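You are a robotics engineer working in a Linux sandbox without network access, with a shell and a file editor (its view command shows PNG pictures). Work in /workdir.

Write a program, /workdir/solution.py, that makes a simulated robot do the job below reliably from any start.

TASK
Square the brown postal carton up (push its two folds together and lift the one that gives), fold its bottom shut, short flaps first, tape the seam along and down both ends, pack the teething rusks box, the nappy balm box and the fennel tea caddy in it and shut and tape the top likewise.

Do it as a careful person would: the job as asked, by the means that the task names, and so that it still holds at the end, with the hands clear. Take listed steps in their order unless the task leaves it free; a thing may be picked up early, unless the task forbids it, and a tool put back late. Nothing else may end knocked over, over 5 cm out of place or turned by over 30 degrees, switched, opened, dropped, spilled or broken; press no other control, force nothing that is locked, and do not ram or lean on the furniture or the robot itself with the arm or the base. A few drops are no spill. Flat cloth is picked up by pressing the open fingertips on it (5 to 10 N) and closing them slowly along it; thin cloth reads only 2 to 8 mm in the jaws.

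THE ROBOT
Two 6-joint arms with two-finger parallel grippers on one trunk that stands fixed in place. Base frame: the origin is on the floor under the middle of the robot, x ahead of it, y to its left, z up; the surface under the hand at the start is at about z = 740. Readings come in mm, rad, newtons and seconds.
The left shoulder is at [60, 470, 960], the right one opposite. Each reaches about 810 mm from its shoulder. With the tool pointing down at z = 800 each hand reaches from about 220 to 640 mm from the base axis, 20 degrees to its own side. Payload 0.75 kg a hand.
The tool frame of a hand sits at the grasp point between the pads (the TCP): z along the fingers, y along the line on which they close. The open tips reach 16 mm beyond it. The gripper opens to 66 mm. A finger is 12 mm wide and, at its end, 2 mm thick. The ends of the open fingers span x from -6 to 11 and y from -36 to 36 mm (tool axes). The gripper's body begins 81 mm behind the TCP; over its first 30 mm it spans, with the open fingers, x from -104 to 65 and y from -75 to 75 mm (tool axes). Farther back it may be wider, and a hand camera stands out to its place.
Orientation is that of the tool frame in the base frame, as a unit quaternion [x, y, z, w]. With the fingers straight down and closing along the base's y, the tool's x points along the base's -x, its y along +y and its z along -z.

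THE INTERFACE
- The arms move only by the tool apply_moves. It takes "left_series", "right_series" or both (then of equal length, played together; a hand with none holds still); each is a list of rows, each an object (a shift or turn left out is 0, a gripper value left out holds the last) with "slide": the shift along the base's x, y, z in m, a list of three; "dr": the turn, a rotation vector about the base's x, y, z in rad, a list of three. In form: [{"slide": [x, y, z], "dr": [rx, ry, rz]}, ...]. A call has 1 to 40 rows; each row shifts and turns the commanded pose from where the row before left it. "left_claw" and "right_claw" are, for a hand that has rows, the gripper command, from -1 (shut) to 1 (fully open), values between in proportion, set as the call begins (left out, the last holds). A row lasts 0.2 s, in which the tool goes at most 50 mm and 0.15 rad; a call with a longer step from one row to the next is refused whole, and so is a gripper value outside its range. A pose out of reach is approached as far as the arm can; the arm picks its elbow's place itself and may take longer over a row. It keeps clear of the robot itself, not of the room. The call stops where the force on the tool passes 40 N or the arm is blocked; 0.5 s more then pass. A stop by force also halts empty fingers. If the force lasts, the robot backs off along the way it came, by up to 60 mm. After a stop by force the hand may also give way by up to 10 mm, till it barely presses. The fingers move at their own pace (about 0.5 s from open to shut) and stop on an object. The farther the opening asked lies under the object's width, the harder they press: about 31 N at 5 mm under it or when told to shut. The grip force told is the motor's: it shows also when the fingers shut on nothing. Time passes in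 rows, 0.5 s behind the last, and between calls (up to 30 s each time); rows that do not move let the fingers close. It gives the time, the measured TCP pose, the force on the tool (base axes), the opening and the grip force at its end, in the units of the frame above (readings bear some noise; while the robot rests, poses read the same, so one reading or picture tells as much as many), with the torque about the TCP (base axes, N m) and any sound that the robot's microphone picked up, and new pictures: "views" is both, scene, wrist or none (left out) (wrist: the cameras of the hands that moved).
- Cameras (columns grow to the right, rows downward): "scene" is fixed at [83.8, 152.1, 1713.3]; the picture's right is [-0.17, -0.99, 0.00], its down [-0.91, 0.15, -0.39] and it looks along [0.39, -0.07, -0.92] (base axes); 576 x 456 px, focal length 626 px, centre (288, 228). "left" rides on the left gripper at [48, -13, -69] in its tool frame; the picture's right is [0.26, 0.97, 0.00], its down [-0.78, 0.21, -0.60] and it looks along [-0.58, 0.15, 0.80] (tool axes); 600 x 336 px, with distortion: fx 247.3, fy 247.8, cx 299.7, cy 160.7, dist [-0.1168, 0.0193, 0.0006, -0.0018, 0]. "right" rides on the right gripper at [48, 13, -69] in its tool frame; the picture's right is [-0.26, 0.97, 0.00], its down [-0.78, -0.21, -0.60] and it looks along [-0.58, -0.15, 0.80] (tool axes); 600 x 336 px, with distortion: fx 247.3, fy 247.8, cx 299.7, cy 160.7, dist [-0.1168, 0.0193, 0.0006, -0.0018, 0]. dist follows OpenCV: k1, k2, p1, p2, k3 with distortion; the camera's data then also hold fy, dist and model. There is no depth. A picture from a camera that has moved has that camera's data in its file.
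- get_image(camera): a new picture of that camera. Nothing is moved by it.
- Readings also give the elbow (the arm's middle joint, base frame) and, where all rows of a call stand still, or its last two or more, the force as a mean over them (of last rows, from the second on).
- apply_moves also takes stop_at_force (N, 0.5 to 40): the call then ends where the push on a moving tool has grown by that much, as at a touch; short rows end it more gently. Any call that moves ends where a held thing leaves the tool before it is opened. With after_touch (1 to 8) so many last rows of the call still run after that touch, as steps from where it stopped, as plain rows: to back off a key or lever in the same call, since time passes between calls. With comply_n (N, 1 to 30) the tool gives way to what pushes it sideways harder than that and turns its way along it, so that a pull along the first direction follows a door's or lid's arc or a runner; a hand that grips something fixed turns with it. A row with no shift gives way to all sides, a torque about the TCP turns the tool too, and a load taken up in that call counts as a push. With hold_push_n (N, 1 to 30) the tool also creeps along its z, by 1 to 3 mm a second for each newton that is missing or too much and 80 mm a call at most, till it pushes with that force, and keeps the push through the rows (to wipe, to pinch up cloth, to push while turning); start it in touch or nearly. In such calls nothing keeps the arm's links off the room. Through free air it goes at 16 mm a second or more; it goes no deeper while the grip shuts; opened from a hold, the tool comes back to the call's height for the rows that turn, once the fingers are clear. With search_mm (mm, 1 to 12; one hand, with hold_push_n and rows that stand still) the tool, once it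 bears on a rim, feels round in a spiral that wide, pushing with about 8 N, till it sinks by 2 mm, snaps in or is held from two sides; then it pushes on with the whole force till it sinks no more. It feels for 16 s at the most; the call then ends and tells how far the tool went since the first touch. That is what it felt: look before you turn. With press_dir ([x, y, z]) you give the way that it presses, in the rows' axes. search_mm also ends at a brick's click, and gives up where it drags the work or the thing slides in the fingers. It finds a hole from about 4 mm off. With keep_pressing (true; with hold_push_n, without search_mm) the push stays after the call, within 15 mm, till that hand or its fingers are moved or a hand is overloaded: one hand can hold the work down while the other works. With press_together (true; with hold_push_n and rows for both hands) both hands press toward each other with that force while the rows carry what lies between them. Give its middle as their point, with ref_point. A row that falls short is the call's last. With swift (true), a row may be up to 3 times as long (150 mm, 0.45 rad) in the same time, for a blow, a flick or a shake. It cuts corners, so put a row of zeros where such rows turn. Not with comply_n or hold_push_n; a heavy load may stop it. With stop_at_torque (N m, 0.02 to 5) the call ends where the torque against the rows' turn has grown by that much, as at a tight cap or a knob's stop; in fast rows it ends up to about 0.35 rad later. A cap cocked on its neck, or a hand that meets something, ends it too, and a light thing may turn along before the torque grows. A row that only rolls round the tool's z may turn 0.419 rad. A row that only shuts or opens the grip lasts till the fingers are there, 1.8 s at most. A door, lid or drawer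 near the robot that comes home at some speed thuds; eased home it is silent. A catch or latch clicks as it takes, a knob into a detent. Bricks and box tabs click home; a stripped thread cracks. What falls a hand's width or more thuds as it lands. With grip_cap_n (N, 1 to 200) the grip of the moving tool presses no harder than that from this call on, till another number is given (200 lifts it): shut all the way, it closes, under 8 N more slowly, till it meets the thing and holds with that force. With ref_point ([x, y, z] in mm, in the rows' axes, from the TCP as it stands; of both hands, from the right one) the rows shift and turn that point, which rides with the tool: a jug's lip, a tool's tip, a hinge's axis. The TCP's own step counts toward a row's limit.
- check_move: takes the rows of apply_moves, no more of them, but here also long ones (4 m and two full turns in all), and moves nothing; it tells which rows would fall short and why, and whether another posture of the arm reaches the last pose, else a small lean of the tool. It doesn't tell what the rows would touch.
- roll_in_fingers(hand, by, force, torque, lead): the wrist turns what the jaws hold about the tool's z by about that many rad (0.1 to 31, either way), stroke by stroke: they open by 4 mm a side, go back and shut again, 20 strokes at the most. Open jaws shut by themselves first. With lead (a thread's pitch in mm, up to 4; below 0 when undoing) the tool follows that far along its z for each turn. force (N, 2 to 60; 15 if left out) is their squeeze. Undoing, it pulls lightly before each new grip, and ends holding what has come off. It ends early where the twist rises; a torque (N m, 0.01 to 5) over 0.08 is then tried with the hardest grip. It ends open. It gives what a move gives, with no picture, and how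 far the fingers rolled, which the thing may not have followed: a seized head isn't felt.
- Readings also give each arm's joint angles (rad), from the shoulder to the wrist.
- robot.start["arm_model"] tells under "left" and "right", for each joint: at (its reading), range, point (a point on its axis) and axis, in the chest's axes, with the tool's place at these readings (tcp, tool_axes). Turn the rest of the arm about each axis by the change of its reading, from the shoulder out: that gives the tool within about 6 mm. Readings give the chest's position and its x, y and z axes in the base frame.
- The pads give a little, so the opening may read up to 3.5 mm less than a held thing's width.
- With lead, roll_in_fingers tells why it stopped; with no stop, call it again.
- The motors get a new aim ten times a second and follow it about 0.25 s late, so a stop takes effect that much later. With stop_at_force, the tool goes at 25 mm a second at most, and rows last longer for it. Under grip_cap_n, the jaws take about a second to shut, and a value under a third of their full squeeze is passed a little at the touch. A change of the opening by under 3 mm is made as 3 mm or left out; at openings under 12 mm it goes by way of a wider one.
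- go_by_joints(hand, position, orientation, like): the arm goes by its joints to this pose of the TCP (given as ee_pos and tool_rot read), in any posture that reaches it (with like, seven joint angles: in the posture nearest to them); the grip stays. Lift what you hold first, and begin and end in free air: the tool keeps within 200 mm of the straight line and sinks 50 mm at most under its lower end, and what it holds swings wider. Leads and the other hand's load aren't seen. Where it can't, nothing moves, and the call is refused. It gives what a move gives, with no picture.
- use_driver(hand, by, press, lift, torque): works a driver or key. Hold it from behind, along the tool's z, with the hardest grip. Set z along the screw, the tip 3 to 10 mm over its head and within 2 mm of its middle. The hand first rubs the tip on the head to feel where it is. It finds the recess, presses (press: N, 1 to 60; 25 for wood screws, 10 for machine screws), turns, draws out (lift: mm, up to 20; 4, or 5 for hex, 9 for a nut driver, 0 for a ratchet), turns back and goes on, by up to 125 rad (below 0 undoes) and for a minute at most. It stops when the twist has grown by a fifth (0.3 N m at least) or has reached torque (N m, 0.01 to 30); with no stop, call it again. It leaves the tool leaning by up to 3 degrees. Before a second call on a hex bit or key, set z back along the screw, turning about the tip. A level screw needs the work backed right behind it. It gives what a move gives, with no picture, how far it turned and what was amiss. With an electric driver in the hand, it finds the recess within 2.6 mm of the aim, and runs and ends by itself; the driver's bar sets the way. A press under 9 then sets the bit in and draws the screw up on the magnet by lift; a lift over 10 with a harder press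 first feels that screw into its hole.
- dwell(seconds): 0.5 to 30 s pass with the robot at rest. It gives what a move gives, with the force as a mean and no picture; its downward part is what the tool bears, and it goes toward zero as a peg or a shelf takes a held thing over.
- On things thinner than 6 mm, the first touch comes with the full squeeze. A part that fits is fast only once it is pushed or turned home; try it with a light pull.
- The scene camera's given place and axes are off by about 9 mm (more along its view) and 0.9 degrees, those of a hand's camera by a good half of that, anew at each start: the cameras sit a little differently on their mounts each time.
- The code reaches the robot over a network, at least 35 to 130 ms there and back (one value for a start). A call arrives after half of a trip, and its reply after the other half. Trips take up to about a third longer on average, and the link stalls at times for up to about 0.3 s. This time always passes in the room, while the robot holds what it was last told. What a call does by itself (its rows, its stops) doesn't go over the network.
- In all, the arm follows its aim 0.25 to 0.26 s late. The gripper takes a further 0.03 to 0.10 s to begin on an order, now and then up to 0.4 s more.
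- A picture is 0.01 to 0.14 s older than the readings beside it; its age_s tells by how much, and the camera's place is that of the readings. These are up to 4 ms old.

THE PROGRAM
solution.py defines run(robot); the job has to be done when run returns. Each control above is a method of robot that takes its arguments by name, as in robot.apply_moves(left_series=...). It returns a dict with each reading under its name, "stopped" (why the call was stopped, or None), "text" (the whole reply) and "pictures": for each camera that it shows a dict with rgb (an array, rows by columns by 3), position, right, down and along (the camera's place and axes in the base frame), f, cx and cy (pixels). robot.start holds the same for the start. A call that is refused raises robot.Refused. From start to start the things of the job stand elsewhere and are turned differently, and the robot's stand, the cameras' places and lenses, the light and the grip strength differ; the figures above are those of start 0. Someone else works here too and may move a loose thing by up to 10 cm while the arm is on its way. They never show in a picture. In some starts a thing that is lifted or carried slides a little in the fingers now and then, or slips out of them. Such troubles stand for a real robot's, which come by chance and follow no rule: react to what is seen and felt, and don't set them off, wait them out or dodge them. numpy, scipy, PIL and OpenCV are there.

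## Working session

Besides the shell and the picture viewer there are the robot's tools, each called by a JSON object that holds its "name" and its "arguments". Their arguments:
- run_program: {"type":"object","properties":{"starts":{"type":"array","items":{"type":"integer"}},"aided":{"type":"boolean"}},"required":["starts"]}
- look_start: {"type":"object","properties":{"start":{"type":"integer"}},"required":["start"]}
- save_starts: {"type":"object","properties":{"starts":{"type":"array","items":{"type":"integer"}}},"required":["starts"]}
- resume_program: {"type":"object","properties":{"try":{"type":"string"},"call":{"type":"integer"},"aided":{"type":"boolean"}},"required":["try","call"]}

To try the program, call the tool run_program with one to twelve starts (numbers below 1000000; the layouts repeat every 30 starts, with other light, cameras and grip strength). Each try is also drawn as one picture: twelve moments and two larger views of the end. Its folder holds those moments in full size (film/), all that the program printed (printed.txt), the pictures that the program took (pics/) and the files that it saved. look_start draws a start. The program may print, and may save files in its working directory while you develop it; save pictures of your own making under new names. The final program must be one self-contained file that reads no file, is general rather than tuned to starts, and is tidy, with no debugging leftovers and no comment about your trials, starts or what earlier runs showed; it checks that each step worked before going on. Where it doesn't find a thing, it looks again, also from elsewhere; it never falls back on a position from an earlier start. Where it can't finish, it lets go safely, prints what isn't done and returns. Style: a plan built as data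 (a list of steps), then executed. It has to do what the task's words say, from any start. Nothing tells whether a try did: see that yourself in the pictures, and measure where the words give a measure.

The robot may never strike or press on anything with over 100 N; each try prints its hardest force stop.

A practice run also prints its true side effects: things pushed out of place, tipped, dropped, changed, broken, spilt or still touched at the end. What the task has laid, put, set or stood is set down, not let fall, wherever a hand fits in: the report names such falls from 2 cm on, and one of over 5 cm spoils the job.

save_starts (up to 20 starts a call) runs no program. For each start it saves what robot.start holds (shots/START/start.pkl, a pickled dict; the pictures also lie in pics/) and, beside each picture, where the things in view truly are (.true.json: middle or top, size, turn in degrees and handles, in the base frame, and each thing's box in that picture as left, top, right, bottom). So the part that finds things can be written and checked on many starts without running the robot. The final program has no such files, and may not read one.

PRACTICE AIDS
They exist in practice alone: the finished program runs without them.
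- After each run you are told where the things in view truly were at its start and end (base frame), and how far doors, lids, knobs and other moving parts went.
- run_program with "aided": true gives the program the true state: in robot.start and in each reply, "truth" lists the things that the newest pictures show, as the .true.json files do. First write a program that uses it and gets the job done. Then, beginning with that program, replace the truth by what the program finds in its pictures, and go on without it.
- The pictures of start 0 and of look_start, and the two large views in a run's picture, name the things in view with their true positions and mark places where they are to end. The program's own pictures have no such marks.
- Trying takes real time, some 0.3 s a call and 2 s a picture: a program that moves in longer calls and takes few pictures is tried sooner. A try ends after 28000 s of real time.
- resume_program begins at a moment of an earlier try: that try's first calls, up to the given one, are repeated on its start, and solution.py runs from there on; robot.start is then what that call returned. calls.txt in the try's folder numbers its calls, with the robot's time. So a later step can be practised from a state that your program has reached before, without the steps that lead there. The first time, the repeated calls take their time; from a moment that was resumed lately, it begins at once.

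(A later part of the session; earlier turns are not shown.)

View /workdir/pics/a.png

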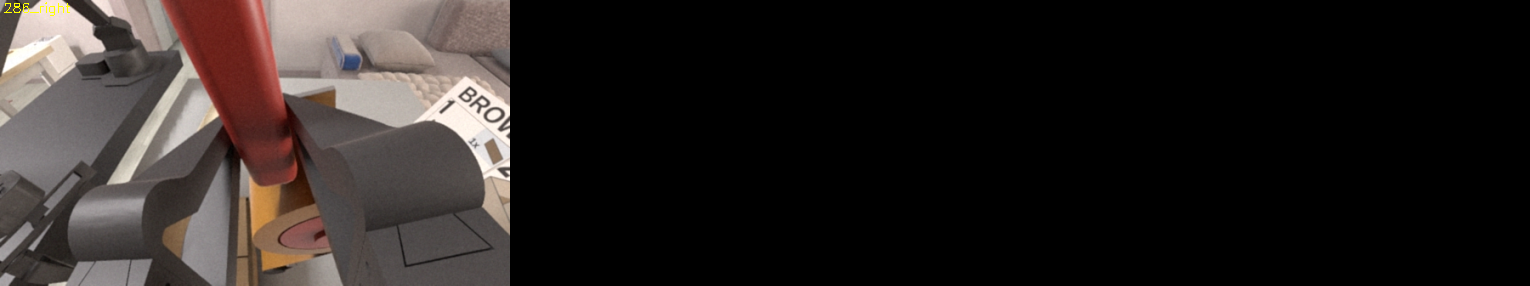

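```bash
cd /workdir
for s in 34 39 49; do echo "#$s"; grep -E "=====|^carton" runs/077_start$s/log.txt | awk '/=====/{if(l)print n, l; n=$3" "int($4); l=""; next} {l=$0}' | sed -E 's/carton //; s/ up ([-+][uvw]) \[[^]]*\]/ \1/' | grep -v away; done | cut -c1-120; awk '/===== 14/,/===== 17/' runs/077_start39/log.txt | grep -E "^(teeth|nappy|fennel|w )" | cut -c1-80 | tr '\n' '|'
```

```text
#34
drag 3 [321 -65 748] yaw -90.0 +w th 2
square 20 [412 -62 828] yaw -90.2 +w th 87
stand 151 [338 -14 876] yaw -88.1 -v th 87
spread 178 [338 -14 876] yaw -89.1 -v th 88 bb:-12 fb:-13
shorts 195 [338 -13 876] yaw -88.3 -v th 88 bb:-12 fb:-13 lb:98 rb:96
yaw 237 [380 -68 876] yaw -170.0 -v th 88 bb:-13 fb:-13 lb:98 rb:95
longs 256 [380 -68 876] yaw -171.2 -v th 88 bb:90 fb:90 lb:98 rb:95
hold 271 [380 -70 876] yaw -171.3 -v th 88 bb:90 fb:90 lb:98 rb:100
seal 294 [380 -67 876] yaw -171.3 -v th 88 bb:90 fb:91 lb:99 rb:95
tipover 432 [408 -22 863] yaw -85.7 +u th 88 bb:90 lb:97
upend 460 [371 49 792] yaw -0.0 +v th 88 bb:90 bt:-24 fb:90 ft:-23 rb:92
<lambda> 500 [371 49 792] yaw -0.0 +v th 88 bb:90 bt:-24 fb:90 ft:-23 lb:90 rb:92
<lambda> 533 [371 49 792] yaw -0.0 +v th 88 bb:90 bt:-24 fb:90 ft:-23 lb:90 rb:90
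<lambda> 565 [371 49 792] yaw 0.0 +v th 88 bt:-24 fb:90 ft:-23 lb:90 rb:90
<lambda> 596 [356 -54 792] yaw -24.9 +v th 88 bb:90 bt:-22 fb:90 ft:-21 lb:90 rb:90
topshorts 613 [355 -53 792] yaw -26.5 +v th 88 bb:90 bt:-22 fb:90 ft:-21 lb:90 lt:55 rb:90 rt:98
shift 655 [384 -65 792] yaw 13.2 +v th 88 bb:90 bt:-22 fb:90 ft:-21 lb:90 lt:55 rb:90 rt:98
toplongs 674 [384 -65 792] yaw 13.3 +v th 88 bb:90 bt:90 fb:90 ft:90 lb:90 lt:90 rb:90 rt:97
hold 709 [384 -65 792] yaw 13.3 +v th 88 bb:90 bt:90 fb:90 ft:89 lb:90 lt:90 rb:90 rt:97
seal 733 [382 -66 792] yaw 13.7 +v th 88 bb:90 bt:90 fb:90 ft:90 lb:90 lt:90 rb:90 rt:97
#39
drag 3 [321 -69 748] yaw -90.5 +w th 2
square 22 [412 -71 829] yaw -92.3 +w th 85
stand 152 [349 -19 876] yaw -89.5 -v th 90
spread 179 [347 -17 876] yaw -88.2 -v th 90 bb:-13 fb:-13
shorts 196 [342 -16 876] yaw -87.3 -v th 90 bb:-13 fb:-13 ft:2 lb:92 rb:93
yaw 238 [384 -72 876] yaw -168.0 -v th 89 bb:-13 fb:-13 lb:92 rb:93
longs 258 [382 -71 876] yaw -168.1 -v th 88 bb:90 fb:88 lb:92 rb:93
hold 273 [382 -72 876] yaw -168.1 -v th 88 bb:90 fb:90 lb:92 rb:93
seal 297 [380 -69 876] yaw -168.0 -v th 88 bb:90 fb:90 ft:2 lb:93 rb:93
tipover 434 [412 -21 863] yaw -89.9 +u th 88 bb:90 fb:90 lb:92 rb:91
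upend 461 [379 44 792] yaw -0.2 +v th 88 bb:90 bt:-24 fb:90 ft:-25 rb:90
<lambda> 502 [379 44 792] yaw -0.1 +v th 88 bt:-24 fb:90 ft:-25 lb:90 rb:90
<lambda> 534 [377 43 792] yaw -0.3 +v th 88 bb:90 bt:-24 fb:90 ft:-25 lb:90 rb:90
<lambda> 567 [380 49 792] yaw 2.3 +v th 88 bt:-24 fb:90 ft:-25 lb:90 rb:90
<lambda> 598 [358 -55 792] yaw -24.6 +v th 88 bb:90 bt:-22 fb:90 ft:-22 lb:90 rb:90
topshorts 615 [359 -55 792] yaw -24.6 +v th 88 bb:90 bt:-22 fb:90 ft:-22 lb:90 lt:54 rb:90 rt:94
shift 658 [388 -68 792] yaw 13.4 +v th 88 bb:90 bt:-22 fb:90 ft:-21 lb:90 lt:54 rb:90 rt:94
toplongs 677 [388 -69 792] yaw 13.3 +v th 88 bb:90 bt:90 fb:90 ft:90 lb:90 lt:90 rb:90 rt:94
hold 713 [388 -69 792] yaw 13.3 +v th 88 bb:90 bt:90 fb:90 ft:90 lb:90 lt:90 rb:90 rt:94
seal 737 [388 -69 792] yaw 13.2 +v th 88 bb:90 bt:90 fb:90 ft:90 lb:90 lt:90 rb:90 rt:94
#49
drag 4 [322 -65 748] yaw -91.6 +w th 2
square 21 [417 -45 829] yaw -95.0 +w th 86
stand 151 [352 -17 876] yaw -89.1 -v th 91
spread 178 [350 -16 876] yaw -86.5 -v th 89 bb:-12 fb:-13
shorts 196 [347 -14 876] yaw -85.8 -v th 90 bb:-12 fb:-13 ft:2 lb:93 rb:94
yaw 238 [374 -65 876] yaw -166.1 -v th 88 bb:-13 fb:-13 lb:93 rb:94
place 259 [386 -70 876] yaw -166.8 -v th 88 bb:-13 fb:-13 lb:93 rb:94
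longs 272 [384 -67 876] yaw -166.7 -v th 88 bb:90 fb:90 lb:93 rb:94
hold 287 [384 -69 876] yaw -166.6 -v th 88 bb:89 fb:90 lb:93 rb:94
seal 311 [384 -67 876] yaw -166.7 -v th 88 bb:89 fb:90 lb:93 rb:94
tipover 446 [417 -17 864] yaw -90.0 +u th 88 bb:89 fb:90 lb:92
upend 473 [387 44 792] yaw 0.9 +v th 88 bb:90 bt:-25 fb:90 ft:-24 rb:90
<lambda> 514 [387 44 792] yaw 0.9 +v th 88 bt:-25 fb:90 ft:-24 lb:90 rb:90
<lambda> 546 [387 43 792] yaw 0.7 +v th 88 bb:90 bt:-25 fb:90 ft:-24 lb:90 rb:90
<lambda> 577 [386 37 792] yaw -1.4 +v th 88 bt:-25 fb:90 ft:-22 lb:90 rb:90
<lambda> 608 [361 -54 792] yaw -24.5 +v th 88 bb:90 bt:-22 fb:90 ft:-22 lb:90 rb:90
topshorts 624 [362 -54 792] yaw -24.3 +v th 88 bb:90 bt:-22 fb:90 ft:-22 lb:90 lt:55 rb:90 rt:95
shift 667 [387 -70 792] yaw 14.4 +v th 88 bb:90 bt:-21 fb:90 ft:-22 lb:90 lt:55 rb:90 rt:94
toplongs 687 [387 -70 792] yaw 14.4 +v th 88 bb:90 bt:90 fb:90 ft:90 lb:90 lt:90 rb:90 rt:94
hold 723 [387 -70 792] yaw 14.5 +v th 88 bb:90 bt:89 fb:90 ft:90 lb:90 lt:90 rb:90 rt:94
seal 747 [386 -68 792] yaw 14.5 +v th 88 bt:90 fb:90 ft:90 lb:90 lt:90 rb:90 rt:94
teething rusks box [574.0, 266.0, 779.0] -96.0 [105.0, 46.0, 70.0]|w 45.2 14.5|teethi [-23.9 -17. 239. ] -90.0 1|teethi [-24. -15. 88.] -89.0 1|teethi [-46. -14.1 44. ] -89.0 1|teethi [-46. -14.1 38. ] -89.0 1|teethi [-46. -14.1 35. ] -89.0 0|nappy [20.4 240. 14. ] -92.0 0|fennel [108.4 231.2 33. ] -96.0 0|nappy balm box [400.0, 284.0, 761.0] -92.0 [110.0, 40.0, 34.0]|w 39.1 15.0|nappy [39. -15.9 215. ] -1.0 5|nappy [39. -15.9 68. ] 0.0 5|nappy [-16.9 -13.6 23. ] 1.0 5|nappy [-17.9 -13.6 18. ] 1.0 1|teethi [-96. -13.9 35. ] -89.0 0|nappy [-18. -13.6 17. ] 1.0 0|fennel [109.9 232. 33. ] -96.0 0|fennel tea caddy [488.0, 275.0, 780.0] -96.0 [53.0, 53.0, 72.0]|w 51.9 15.0|fennel [-18.4 39.8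 233. ] -97.0 2|fennel [-17.4 40.7 84. ] -97.0 2|fennel [-17.4 40.7 40. ] -97.0 2|fennel [-16.4 40.7 35. ] -97.0 2|teethi [-96.7 -14.2 35. ] -86.0 0|nappy [-18.6 -14.4 17. ] 4.0 0|fennel [-14.4 40.5 34. ] -97.0 5|
```

```bash
cd /workdir; ls; ls dev dev/f; cat dev/FILES; wc -l dev/*.py dev/f/*.py
```

```text
__pycache__
dev
pics
runs
shots
solution.py
start0
dev:
FILES
L
LS
R
S
TP
build.sh
cfg.py
dry.py
e1.py
e2.py
e3.py
e4.py
e5.py
e6.py
e7.py
f
fitj.py
fitk.py
fl.py
fo.py
fo_old.py
ft.py
gaps.py
geo.py
gun.py
ld.py
lib0.py
lib1.py
m.py
pk.py
plot.py
see.py
sheet.py
sq.py
sq_old.py
st.py
t_cal.py
t_fing.py
t_goods.py
t_gun.py
t_held.py
tc.py
tp.py
vt.py

dev/f:
a_base.py
b_arm.py
c_see.py
d_models.py
lib1.py sq.py gun.py st.py fo.py tp.py fl.py pk.py tc.py m.py
     1 dev/cfg.py
    27 dev/dry.py
     8 dev/e1.py
    26 dev/e2.py
    28 dev/e3.py
    37 dev/e4.py
    25 dev/e5.py
     5 dev/e6.py
    14 dev/e7.py
    32 dev/fitj.py
    24 dev/fitk.py
    38 dev/fl.py
    68 dev/fo.py
    38 dev/fo_old.py
    75 dev/ft.py
    16 dev/gaps.py
    36 dev/geo.py
    22 dev/gun.py
     8 dev/ld.py
   119 dev/lib0.py
   165 dev/lib1.py
    18 dev/m.py
    22 dev/pk.py
    12 dev/plot.py
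   128 dev/see.py
    16 dev/sheet.py
    69 dev/sq.py
    49 dev/sq_old.py
    20 dev/st.py
    14 dev/t_cal.py
    21 dev/t_fing.py
    16 dev/t_goods.py
    24 dev/t_gun.py
    20 dev/t_held.py
    45 dev/tc.py
    55 dev/tp.py
    14 dev/vt.py
    82 dev/f/a_base.py
    66 dev/f/b_arm.py
   266 dev/f/c_see.py
    62 dev/f/d_models.py
  1831 total
```

```bash
cd /workdir; cat dev/f/a_base.py dev/f/b_arm.py
```

```text
"""Square up a postal carton, fold and tape its bottom, pack the three goods, and fold and tape its top.

Lengths are in mm, forces in N, and angles in degrees unless they belong to joints or rotation vectors.
The job is the list PLAN at the end of the file; every step looks, acts and checks what it did.
"""
from collections import namedtuple

import cv2
import numpy as np
from scipy.spatial.transform import Rotation

TABLE = 740.0
X, Y, Z = np.eye(3)
DOWN = np.diag([-1.0, 1.0, -1.0])
HANDS = {"left": 1, "right": -1}


class Trouble(Exception):
    """A step didn't come out as it should."""


# ---------------------------------------------------------------- geometry

def vec(*values):
    return np.array(values, float)


def unit(v):
    return np.asarray(v, float) / np.linalg.norm(v)


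def sind(angle):
    return np.sin(np.radians(angle))


def cosd(angle):
    return np.cos(np.radians(angle))


def wrap(angle, period=360):
    return (angle + period / 2) % period - period / 2


def ramp(value, low, high):
    return np.clip((value - low) / (high - low), 0, 1)


def from_rotvec(v):
    return cv2.Rodrigues(np.asarray(v, float))[0]


def to_rotvec(R):
    return Rotation.from_matrix(R).as_rotvec()


def rot(axis, angle):
    return from_rotvec(unit(axis) * np.radians(angle))


def slerp(R0, R1, t):
    return from_rotvec(to_rotvec(R1 @ R0.T) * t) @ R0


def axes_zy(z, y):
    """The axes whose z is given and whose y is nearest to the given one."""
    x = unit(np.cross(y, z))
    return np.column_stack([x, np.cross(unit(z), x), unit(z)])


def axes_zx(z, x):
    """The axes whose z is given and whose x is nearest to the given one."""
    return axes_zy(z, np.cross(z, x))


def heading(direction):
    return np.degrees(np.arctan2(direction[1], direction[0]))


def at_height(point, z):
    return vec(point[0], point[1], z)


# ---------------------------------------------------------------- the arms' mechanics

TO_ELBOW, FOREARM, TO_TCP, TO_TIP = vec(59.55, 0, 300), 300.0, 199.7, 16.0
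JOINT_RANGE = vec([-3.05, 3.05], [-1.81, 1.22], [0.035, 3.1], [-3.05, 3.05], [-1.83, 2.19], [-3.05, 3.05])
STIFFNESS = vec(80, 220, 180, 25, 40, 15)
PLAY = np.radians([0.13, 0.25, 0.23, 0.2, 0.15, 0.17])
PLAY_PER_GIVE = vec(0, 0.5, 0.3, 0, 0, 0.2)

Arm = namedtuple("Arm", "position axes jacobian elbow wrist")


def shoulder(hand):
    return vec(60, 470 * HANDS[hand], 960)


def forward(hand, q):
    """Where an arm's parts are at these joint angles."""
    side, base = -HANDS[hand], shoulder(hand)
    waist = from_rotvec(side * q[0] * Z)
    elbow = base + waist @ from_rotvec(q[1] * Y) @ TO_ELBOW
    forearm = waist @ from_rotvec((q[1] + q[2]) * Y)
    wrist = elbow + FOREARM * forearm[:, 2]
    rolled = forearm @ from_rotvec(side * q[3] * Z)
    axes = rolled @ from_rotvec(q[4] * Y) @ from_rotvec(side * q[5] * Z)
    position = wrist + TO_TCP * axes[:, 2]
    hinges = vec(side * Z, waist[:, 1], waist[:, 1], side * forearm[:, 2], rolled[:, 1], side * axes[:, 2])
    levers = position - vec(base, base, elbow, wrist, wrist, wrist)
    return Arm(position, axes, np.c_[np.cross(hinges, levers) / 1000, hinges].T, elbow, wrist)


def inverse(hand, position, axes, near):
    """The joint angles nearest to `near` for this pose of the tool; None if it is out of reach."""
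    side, upper = -HANDS[hand], np.linalg.norm(TO_ELBOW)
    to_wrist = position - TO_TCP * axes[:, 2] - shoulder(hand)
    cosine = (to_wrist @ to_wrist - upper ** 2 - FOREARM ** 2) / (2 * upper * FOREARM)
    if abs(cosine) > 1:
        return None
    bend, crook = np.arccos(cosine), np.arctan2(TO_ELBOW[0], TO_ELBOW[2])
    waist = np.arctan2(to_wrist[1], to_wrist[0])
    lean = np.arctan2(np.hypot(*to_wrist[:2]), to_wrist[2]) - np.arctan2(FOREARM * np.sin(bend), upper + FOREARM * cosine)
    M = (from_rotvec(waist * Z) @ from_rotvec((lean + bend) * Y)).T @ axes
    q = vec(side * waist, lean - crook, bend + crook,
            side * np.arctan2(M[1, 2], M[0, 2]), np.arccos(np.clip(M[2, 2], -1, 1)), side * np.arctan2(M[2, 1], -M[2, 0]))
    postures = [q, q * vec(1, 1, 1, 1, -1, 1) + vec(0, 0, 0, np.pi, 0, np.pi)]
    postures = [near + wrap(posture - near, 2 * np.pi) for posture in postures]
    return min(postures, key=lambda posture: np.abs(posture - near)[3:].sum())


def sag(hand, q):
    """How far the soft joints give under the arm's own weight."""
    arm, base = forward(hand, q), shoulder(hand)

    def lever(point, pivot, joint):
        return np.cross(point - pivot, Z) @ arm.jacobian[3:, joint] / 1000

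    return np.radians([0, lever(1.1 * arm.elbow + 1.2 * arm.wrist + 0.5 * arm.position, 2.8 * base, 1),
                       lever(0.4 * arm.wrist + 1.2 * arm.position, 1.6 * arm.elbow, 2),
                       2.2 * lever(arm.position, arm.wrist, 3), 1.2 * lever(arm.position, arm.wrist, 4), 0])


def strain(hand, q, force, point):
    """How far the joints must be driven on for a point of the tool to exert this force."""
    arm = forward(hand, q)
    return arm.jacobian.T @ np.r_[force, np.cross(arm.axes @ point, force) / 1000] / STIFFNESS
```

```bash
cd /workdir; cat dev/f/c_see.py dev/f/d_models.py
```

```text
# ---------------------------------------------------------------- fitting models to pictures

# Log colour ratios (red to green, green to blue) against the table's, and how far off that hue a pixel may be.
TINTS = {
    "kraft": ((0.17, 0.245), 0.35),
    "red": ((0.75, 0.06), 0.25),
    "orange": ((0.32, 0.47), 0.25),
    "yellow": ((0.14, 0.72), 0.2),
    "green": ((-0.21, 0.33), 0.35),
    "blue": ((-0.25, -0.27), 0.35),
}


class Solid:
    """A convex body from a polygon at height z0 up to a like one at z1. Its colour is a name or "" for any."""

    def __init__(self, polygon, z0, z1, colour, top=None):
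        count = len(polygon)
        low = np.c_[polygon, np.full(count, z0)]
        high = np.c_[polygon if top is None else top, np.full(count, z1)]
        self.colour = colour
        self.corners = np.r_[low, high].astype(float)
        self.middle = self.corners.mean(0)
        sides = np.cross(np.roll(low, -1, 0) - low, high - low)
        sides = sides / np.linalg.norm(sides, axis=1)[:, None] * np.sign(((low - self.middle) * sides).sum(1))[:, None]
        self.normals = np.r_[sides, [-Z, Z]]
        self.offsets = np.r_[(low * sides).sum(1), -z0, z1]
        i = np.arange(count)
        j = (i + 1) % count
        # An edge is given by its two corners and its two faces.
        self.edges = np.r_[np.c_[i, j, i, 0 * i + count], np.c_[i + count, j + count, i, 0 * i + count + 1],
                           np.c_[j, j + count, i, j]]
        bent = (self.normals[self.edges[:, 2]] * self.normals[self.edges[:, 3]]).sum(1) < 0.5
        self.creased = bent & (np.ptp(self.corners, axis=0).min() > 8) & (colour != "dark")


Part = namedtuple("Part", "origin axes solid")


def rectangle(x, y):
    return [(x[0], y[0]), (x[1], y[0]), (x[1], y[1]), (x[0], y[1])]


def block(x, y, z, colour=""):
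    return Solid(rectangle(x, y), *z, colour)


def drum(x, y, radius, z, colour=""):
    return Solid([(x + radius * cosd(a), y + radius * sind(a)) for a in range(0, 360, 12)], *z, colour)


def place(solids, origin, axes):
    return [Part(origin, axes, solid) for solid in solids]


def cast(parts, eye, rays):
    """For each ray from the eye: the distance to the first part, that part's index (-1: none) and its normal there."""
    reach = np.full(len(rays), np.inf)
    which = np.full(len(rays), -1)
    normal = np.zeros((len(rays), 3))
    for k, (origin, axes, solid) in enumerate(parts):
        normals = solid.normals @ axes.T
        slope = rays @ normals.T
        t = (solid.offsets - normals @ (eye - origin)) / np.where(np.abs(slope) < 1e-9, 1e-9, slope)
        enter = np.where(slope < 0, t, -np.inf)
        first = enter.max(1)
        hit = (first < np.where(slope >= 0, t, np.inf).min(1)) & (first > 0) & (first < reach)
        reach[hit], which[hit], normal[hit] = first[hit], k, normals[enter.argmax(1)[hit]]
    return reach, which, normal


class View:
    """An undistorted picture with its camera. A camera's error is a turn about `pivot` and a shift: six numbers."""

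    def __init__(self, picture, white=None):
        self.K = vec([picture["f"], 0, picture["cx"]], [0, picture.get("fy", picture["f"]), picture["cy"]], [0, 0, 1])
        self.rgb = np.ascontiguousarray(picture["rgb"])
        if picture.get("dist") is not None:
            self.rgb = cv2.undistort(self.rgb, self.K, vec(*picture["dist"]))
        self.size = vec(*self.rgb.shape[1::-1])
        self.eye = self.pivot = vec(*picture["position"])
        self.axes = Rotation.from_matrix(np.c_[picture["right"], picture["down"], picture["along"]]).as_matrix()
        self.blind = []
        self.maps = {}
        logs = np.log(cv2.GaussianBlur(self.rgb.astype(np.float32), (0, 0), 0.7) + 6)
        self.light, self.warm, self.sunny = logs.mean(2), logs[..., 0] - logs[..., 1], logs[..., 1] - logs[..., 2]
        self.white = self.table_tint() if white is None else white
        self.warm -= self.white[0]
        self.sunny -= self.white[1]

    def table_tint(self):
        """The commonest tint among the brighter parts of the table top."""
        pixels = self.project(vec(*[(x, y, TABLE) for x in range(220, 640, 8) for y in range(-560, 500, 8)]))
        pixels = pixels[self.inside(pixels)]
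        light = self.read(self.light, pixels)
        tints = np.c_[self.read(self.warm, pixels), self.read(self.sunny, pixels)][light >= np.median(light)]
        seed = tints[np.argsort(tints.sum(1))[len(tints) // 5]]
        for _ in range(4):
            seed = np.median(tints[np.linalg.norm(tints - seed, axis=1) < 0.08], axis=0)
        return seed

    def camera(self, error=None):
        if error is None:
            return self.eye, self.axes
        turn = from_rotvec(np.radians(error[:3]))
        return self.pivot + turn @ (self.eye - self.pivot) + error[3:], turn @ self.axes

    def correct(self, error):
        self.eye, self.axes = self.camera(error)

    def project(self, points, error=None):
        eye, axes = self.camera(error)
        seen = (points - eye) @ axes @ self.K.T
        return seen[..., :2] / np.maximum(seen[..., 2:], 1e-3)

    def rays(self, pixels, error=None):
        rays = np.c_[pixels, np.ones(len(pixels))] @ np.linalg.inv(self.K).T @ self.camera(error)[1].T
        return rays / np.linalg.norm(rays, axis=1)[:, None]

    def inside(self, pixels):
        return ((pixels > 3) & (pixels < self.size - 4)).all(-1)

    @staticmethod
    def read(image, pixels):
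        grid = pixels.astype(np.float32).reshape(-1, pixels.shape[-2], 2)
        values = cv2.remap(image, grid[..., 0], grid[..., 1], cv2.INTER_LINEAR, borderMode=cv2.BORDER_REPLICATE)
        return values.reshape(pixels.shape[:-1])

    def likeness(self, colour):
        """How much each pixel looks like that colour, from 0 to 1."""
        if colour == "dark":
            return -1.5 * self.light
        if colour not in self.maps:
            (a, b), wide = TINTS[colour]
            along = (self.warm * a + self.sunny * b) / (a * a + b * b)
            aside = np.abs(self.warm * b - self.sunny * a) / (a * a + b * b)
            like = ramp(along, 0, 1) * ramp(aside, 2 * wide, wide) * (ramp(along, 2.8, 2) if colour == "kraft" else 1)
            self.maps[colour] = like.astype(np.float32)
        return self.maps[colour]


def corners_of(parts):
    return np.concatenate([origin + solid.corners @ axes.T for origin, axes, solid in parts])


Outline = namedtuple("Outline", "ends share normal colour")


def points_on(parts, ends, share):
    corners = corners_of(parts)
    return corners[ends[:, 0]] + (corners[ends[:, 1]] - corners[ends[:, 0]]) * share[:, None]


def outline(view, parts, error, spacing):
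    """Points on the visible edges: the edge's corners, how far along it, the outward normal in the picture, and the
    colour that ends there ("" where only the shading changes)."""
    eye = view.camera(error)[0]
    edges, first = [], 0
    for k, (origin, axes, solid) in enumerate(parts):
        facing = solid.normals @ (axes.T @ (eye - origin)) > solid.offsets
        one, other = facing[solid.edges[:, 2]], facing[solid.edges[:, 3]]
        rows = np.c_[solid.edges[:, :2] + first, np.full(len(one), k), one != other]
        edges.append(rows[(one != other) | (one & other & solid.creased)])
        first += len(solid.corners)
    edges = np.concatenate(edges)
    a, b = corners_of(parts)[edges[:, :2].T]
    sight = eye - (a + b) / 2
    length = np.linalg.norm(np.cross(b - a, sight), axis=1) / (sight ** 2).sum(1) * view.K[0, 0]
    counts = np.minimum(60, length / spacing + 0.6).astype(int)
    share = np.concatenate([(np.arange(count) + 0.5) / max(count, 1) for count in counts])
    edges = np.repeat(edges, counts, axis=0)
    ends, index, rim = edges[:, :2], edges[:, 2], edges[:, 3] > 0

    points = points_on(parts, ends, share)
    pixels = view.project(points, error)
    along = view.project(points_on(parts, ends, share + 0.01), error) - pixels
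    normal = np.c_[along[:, 1], -along[:, 0]] / (np.linalg.norm(along, axis=1)[:, None] + 1e-9)
    middles = np.array([origin + axes @ solid.middle for origin, axes, solid in parts])
    inward = view.project(points + 0.02 * (middles[index] - points), error) - pixels
    normal *= np.where((inward * normal).sum(1) > 0, -1, 1)[:, None]

    everything = parts + view.blind
    depth = np.linalg.norm(points - eye, axis=1)
    visible = view.inside(pixels) & (cast(everything, eye, (points - eye) / depth[:, None])[0] > depth - 1)
    beside = np.clip(5 * view.K[0, 0] / depth, 2, 5)[:, None] * normal
    behind, which, far_normal = cast(everything, eye, view.rays(pixels + beside, error))
    near_normal = cast(parts, eye, view.rays(pixels - beside, error))[2]
    colours = np.array([part.solid.colour for part in everything] + ["none"])
    differs = colours[which] != colours[index]
    shaded = (np.abs(behind - depth) > 25) | ((far_normal * near_normal).sum(1) < 0.8)
    keep = visible & (which < len(parts)) & (differs | shaded)
    return Outline(ends[keep], share[keep], normal[keep], np.where(rim & differs, colours[index], "")[keep])


def steps_near(view, pixels, normal, colours, reach):
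    """The four clearest steps in the picture along each normal: how many pixels away, and how clear (0 to 1)."""
    offsets = np.arange(-reach - 2, reach + 2.1, 0.5)
    tangent = np.c_[-normal[:, 1], normal[:, 0]]

    def fall(image, k):
        line = pixels[k, None] + offsets[:, None] * normal[k, None]
        profile = sum(view.read(image, line + aside * tangent[k, None]) for aside in (-2, 0, 2)) / 3
        return profile[:, :-4] - profile[:, 4:]

    steep = np.zeros((len(pixels), len(offsets) - 4))
    for colour in set(colours):
        k = colours == colour
        if colour:
            steep[k] = fall(view.likeness(colour), k) / 0.25
        else:
            steep[k] = np.sqrt(sum(fall(image, k) ** 2 for image in (view.light, view.warm, view.sunny))) / 0.09
    before, here, after = steep[:, :-2], steep[:, 1:-1], steep[:, 2:]
    peaks = np.where((here > before) & (here >= after) & (here > 0.2), here, 0)
    best = np.argsort(-peaks, 1)[:, :4]
    before, here, after, peaks = (np.take_along_axis(v, best, 1) for v in (before, here, after, peaks))
    between = 0.25 * np.clip((before - after) / np.minimum(before - 2 * here + after, -1e-6), -1, 1)
    return offsets[3:-3][best] + between, peaks ** 2 / (1 + peaks ** 2)


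Fit = namedtuple("Fit", "x spread found score")


def fit(views, model, guess, sigma, reach=20, tries=60, start=None):
    """Moves a model's parameters, known to within sigma, until its edges lie on those in the pictures.

    model(x) gives each view's parts and camera error. The result has the parameters, their spread, the share of the
    outline that was found in each view, and a score to compare fits by."""
    guess, sigma = vec(*guess), vec(*sigma)
    free = np.flatnonzero(sigma)
    x = vec(*(guess if start is None else start))
    random = np.random.default_rng(0)
    for reach, tries, spacing in ((reach, tries, 8), (max(6, reach / 3), 8, 5), (4, 1, 5)):
        nudged = [model(x + 0.05 * sigma * (np.arange(len(x)) == i)) for i in free]
        rows = []
        for k, (view, (parts, error)) in enumerate(zip(views, model(x))):
            ends, share, normal, colours = outline(view, parts, error, spacing)
            if len(ends):
                pixels = view.project(points_on(parts, ends, share), error)
                moved = vec(*[view.project(points_on(m[k][0], ends, share), m[k][1]) - pixels for m in nudged])
                rows.append(((moved * normal).sum(2).T / 0.05, *steps_near(view, pixels, normal, colours, reach),
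                             (colours != "") | (colours == "").all(), np.full(len(ends), k)))
        if not rows:
            return Fit(x, sigma, np.zeros(len(views)), 0.0)
        slopes, steps, clear, rim, source = map(np.concatenate, zip(*rows))
        weight = np.where(rim, 1, 0.5) / 6
        products = (slopes[:, :, None] * slopes[:, None]).reshape(len(slopes), -1)
        strayed = (x - guess)[free] / sigma[free]
        moves = random.normal(size=(tries, len(free)))
        moves *= np.minimum(1, 0.6 * reach / np.sqrt(((moves @ slopes.T) ** 2).mean(1) + 1e-9))[:, None]
        moves[0] = 0
        for width in np.geomspace(max(1.5, reach / 4), 1.2, 12):
            miss = steps - (moves @ slopes.T)[..., None]
            pull = clear * np.exp(-0.5 * (miss / width) ** 2)
            support = pull.sum(2)
            pull *= (weight / (support + 0.2) / width ** 2)[..., None]
            curvature = (pull.sum(2) @ products).reshape(tries, len(free), -1) + np.eye(len(free))
            moves += np.linalg.solve(curvature, ((pull * miss).sum(2) @ slopes - strayed - moves)[..., None])[..., 0]
        scores = np.log1p(support / 0.2) @ weight - 0.5 * ((strayed + moves) ** 2).sum(1)
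        best = np.argmax(scores)
        x[free] += moves[best] * sigma[free]
    spread = np.zeros(len(x))
    spread[free] = np.sqrt(np.diag(np.linalg.inv(curvature[best]))) * sigma[free]
    found = [((support[best] > 0.15) & rim)[source == k].sum() / max(1, rim[source == k].sum()) for k in range(len(views))]
    return Fit(x, spread, vec(*found), scores[best])


# ---------------------------------------------------------------- what the things look like

def fingers(opening, first, last, margin=0.0, colour="dark"):
    """Both fingers in the tool's axes, from `first` to `last` mm behind their tips."""
    def section(side, back):
        inner, outer = opening / 2 - 0.15 + 0.06 * back, opening / 2 + 1.25 + 0.4 * back
        return rectangle((-1.4 - 0.28 * back - margin, 8.5 + 0.217 * back + margin),
                         (side * (inner - margin), side * (outer + margin)))
    return [Solid(section(side, last), 16 - last, 16 - first, colour, section(side, first)) for side in (1, -1)]


# Half the carton's length and width between the middles of its walls, half its walls' heights, and its flaps' length.
LONG, WIDE, LONG_WALL, SHORT_WALL, FLAP = 121.75, 86.75, 50.5, 47.0, 86.0
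LONG_PANELS = (block((-120, 120), (-LONG_WALL, LONG_WALL), (0, 3.5), "kraft"),
               block((-119, 119), (0, FLAP), (-1.75, 1.75), "kraft"), LONG_WALL)
SHORT_PANELS = (block((-85, 85), (-SHORT_WALL, SHORT_WALL), (0, 3.5), "kraft"),
                block((-82, 82), (0, FLAP), (-1.75, 1.75), "kraft"), SHORT_WALL)


class Tube(namedtuple("Tube", "middle axes opening flaps")):
    """The carton. Its axes run along the first long wall, along the folds, and across. `opening` is the angle
    between its walls (2 flat, 90 square). `flaps` are the angles by which they are folded in, those of the -y end
    first: long at -z, long at +z, short at -x, short at +x."""

    def parts(self):
        slant = vec(cosd(self.opening), 0, sind(self.opening))
        across = np.cross(Y, slant)
        walls = ((LONG_PANELS, -85 * slant, -Z), (LONG_PANELS, 85 * slant, Z),
                 (SHORT_PANELS, -120 * X, -across), (SHORT_PANELS, 120 * X, across))
        parts = []
        for k, ((wall, flap, height), middle, out) in enumerate(walls):
            parts.append(Part(self.middle + self.axes @ middle, self.axes @ axes_zy(out, Y), wall))
            for end, angle in ((-Y, self.flaps[k]), (Y, self.flaps[4 + k])):
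                axes = axes_zy(out * cosd(angle) + end * sind(angle), end * cosd(angle) - out * sind(angle))
                parts.append(Part(self.middle + self.axes @ (middle + 1.75 * out + height * end), self.axes @ axes, flap))
        return parts


def lying(x, y, yaw, opening=2.0):
    """The carton on its long wall, whose middle is at x, y."""
    axes = rot(Z, yaw)
    return Tube(vec(x, y, TABLE + 3.8) + 85 * axes @ vec(cosd(opening), 0, sind(opening)), axes, opening, np.zeros(8))


# The tape gun's axes: x from the handle to the nose, y from the roller's side to the roll's, z along the roll.
GUN = [block((-153.5, -24.3), (-28.3, -8), (-12, 12.5), "red"), drum(33.6, 8.7, 52.9, (-23.2, 24.8), "orange"),
       drum(33.6, 8.7, 36.5, (20, 25.1), "red"), drum(141.5, -51, 11.8, (-25, 23.2))]

HAND_BODY = [block((-38, 26), (-80, 80), (-112, -76), "robot"), block((-40, 32), (-42, 42), (-235, -105), "robot"),
             block((20, 74), (-30, 30), (-104, -66), "robot"), block((-110, -35), (-28, 28), (-165, -82), "robot")]
ARM_LINK = block((-45, 45), (-45, 45), (-40, 340), "robot")


def arm_parts(hand, joints, opening):
    """Rough, generous shapes of an arm: what lies behind them can't be seen."""
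    arm = forward(hand, joints)
    parts = place(HAND_BODY + fingers(opening, -2, 92, 4, "robot"), arm.position, arm.axes)
    for first, last in ((shoulder(hand), arm.elbow), (arm.elbow, arm.wrist)):
        parts.append(Part(first, axes_zy(last - first, np.cross(Z, last - first)), ARM_LINK))
    return parts
```

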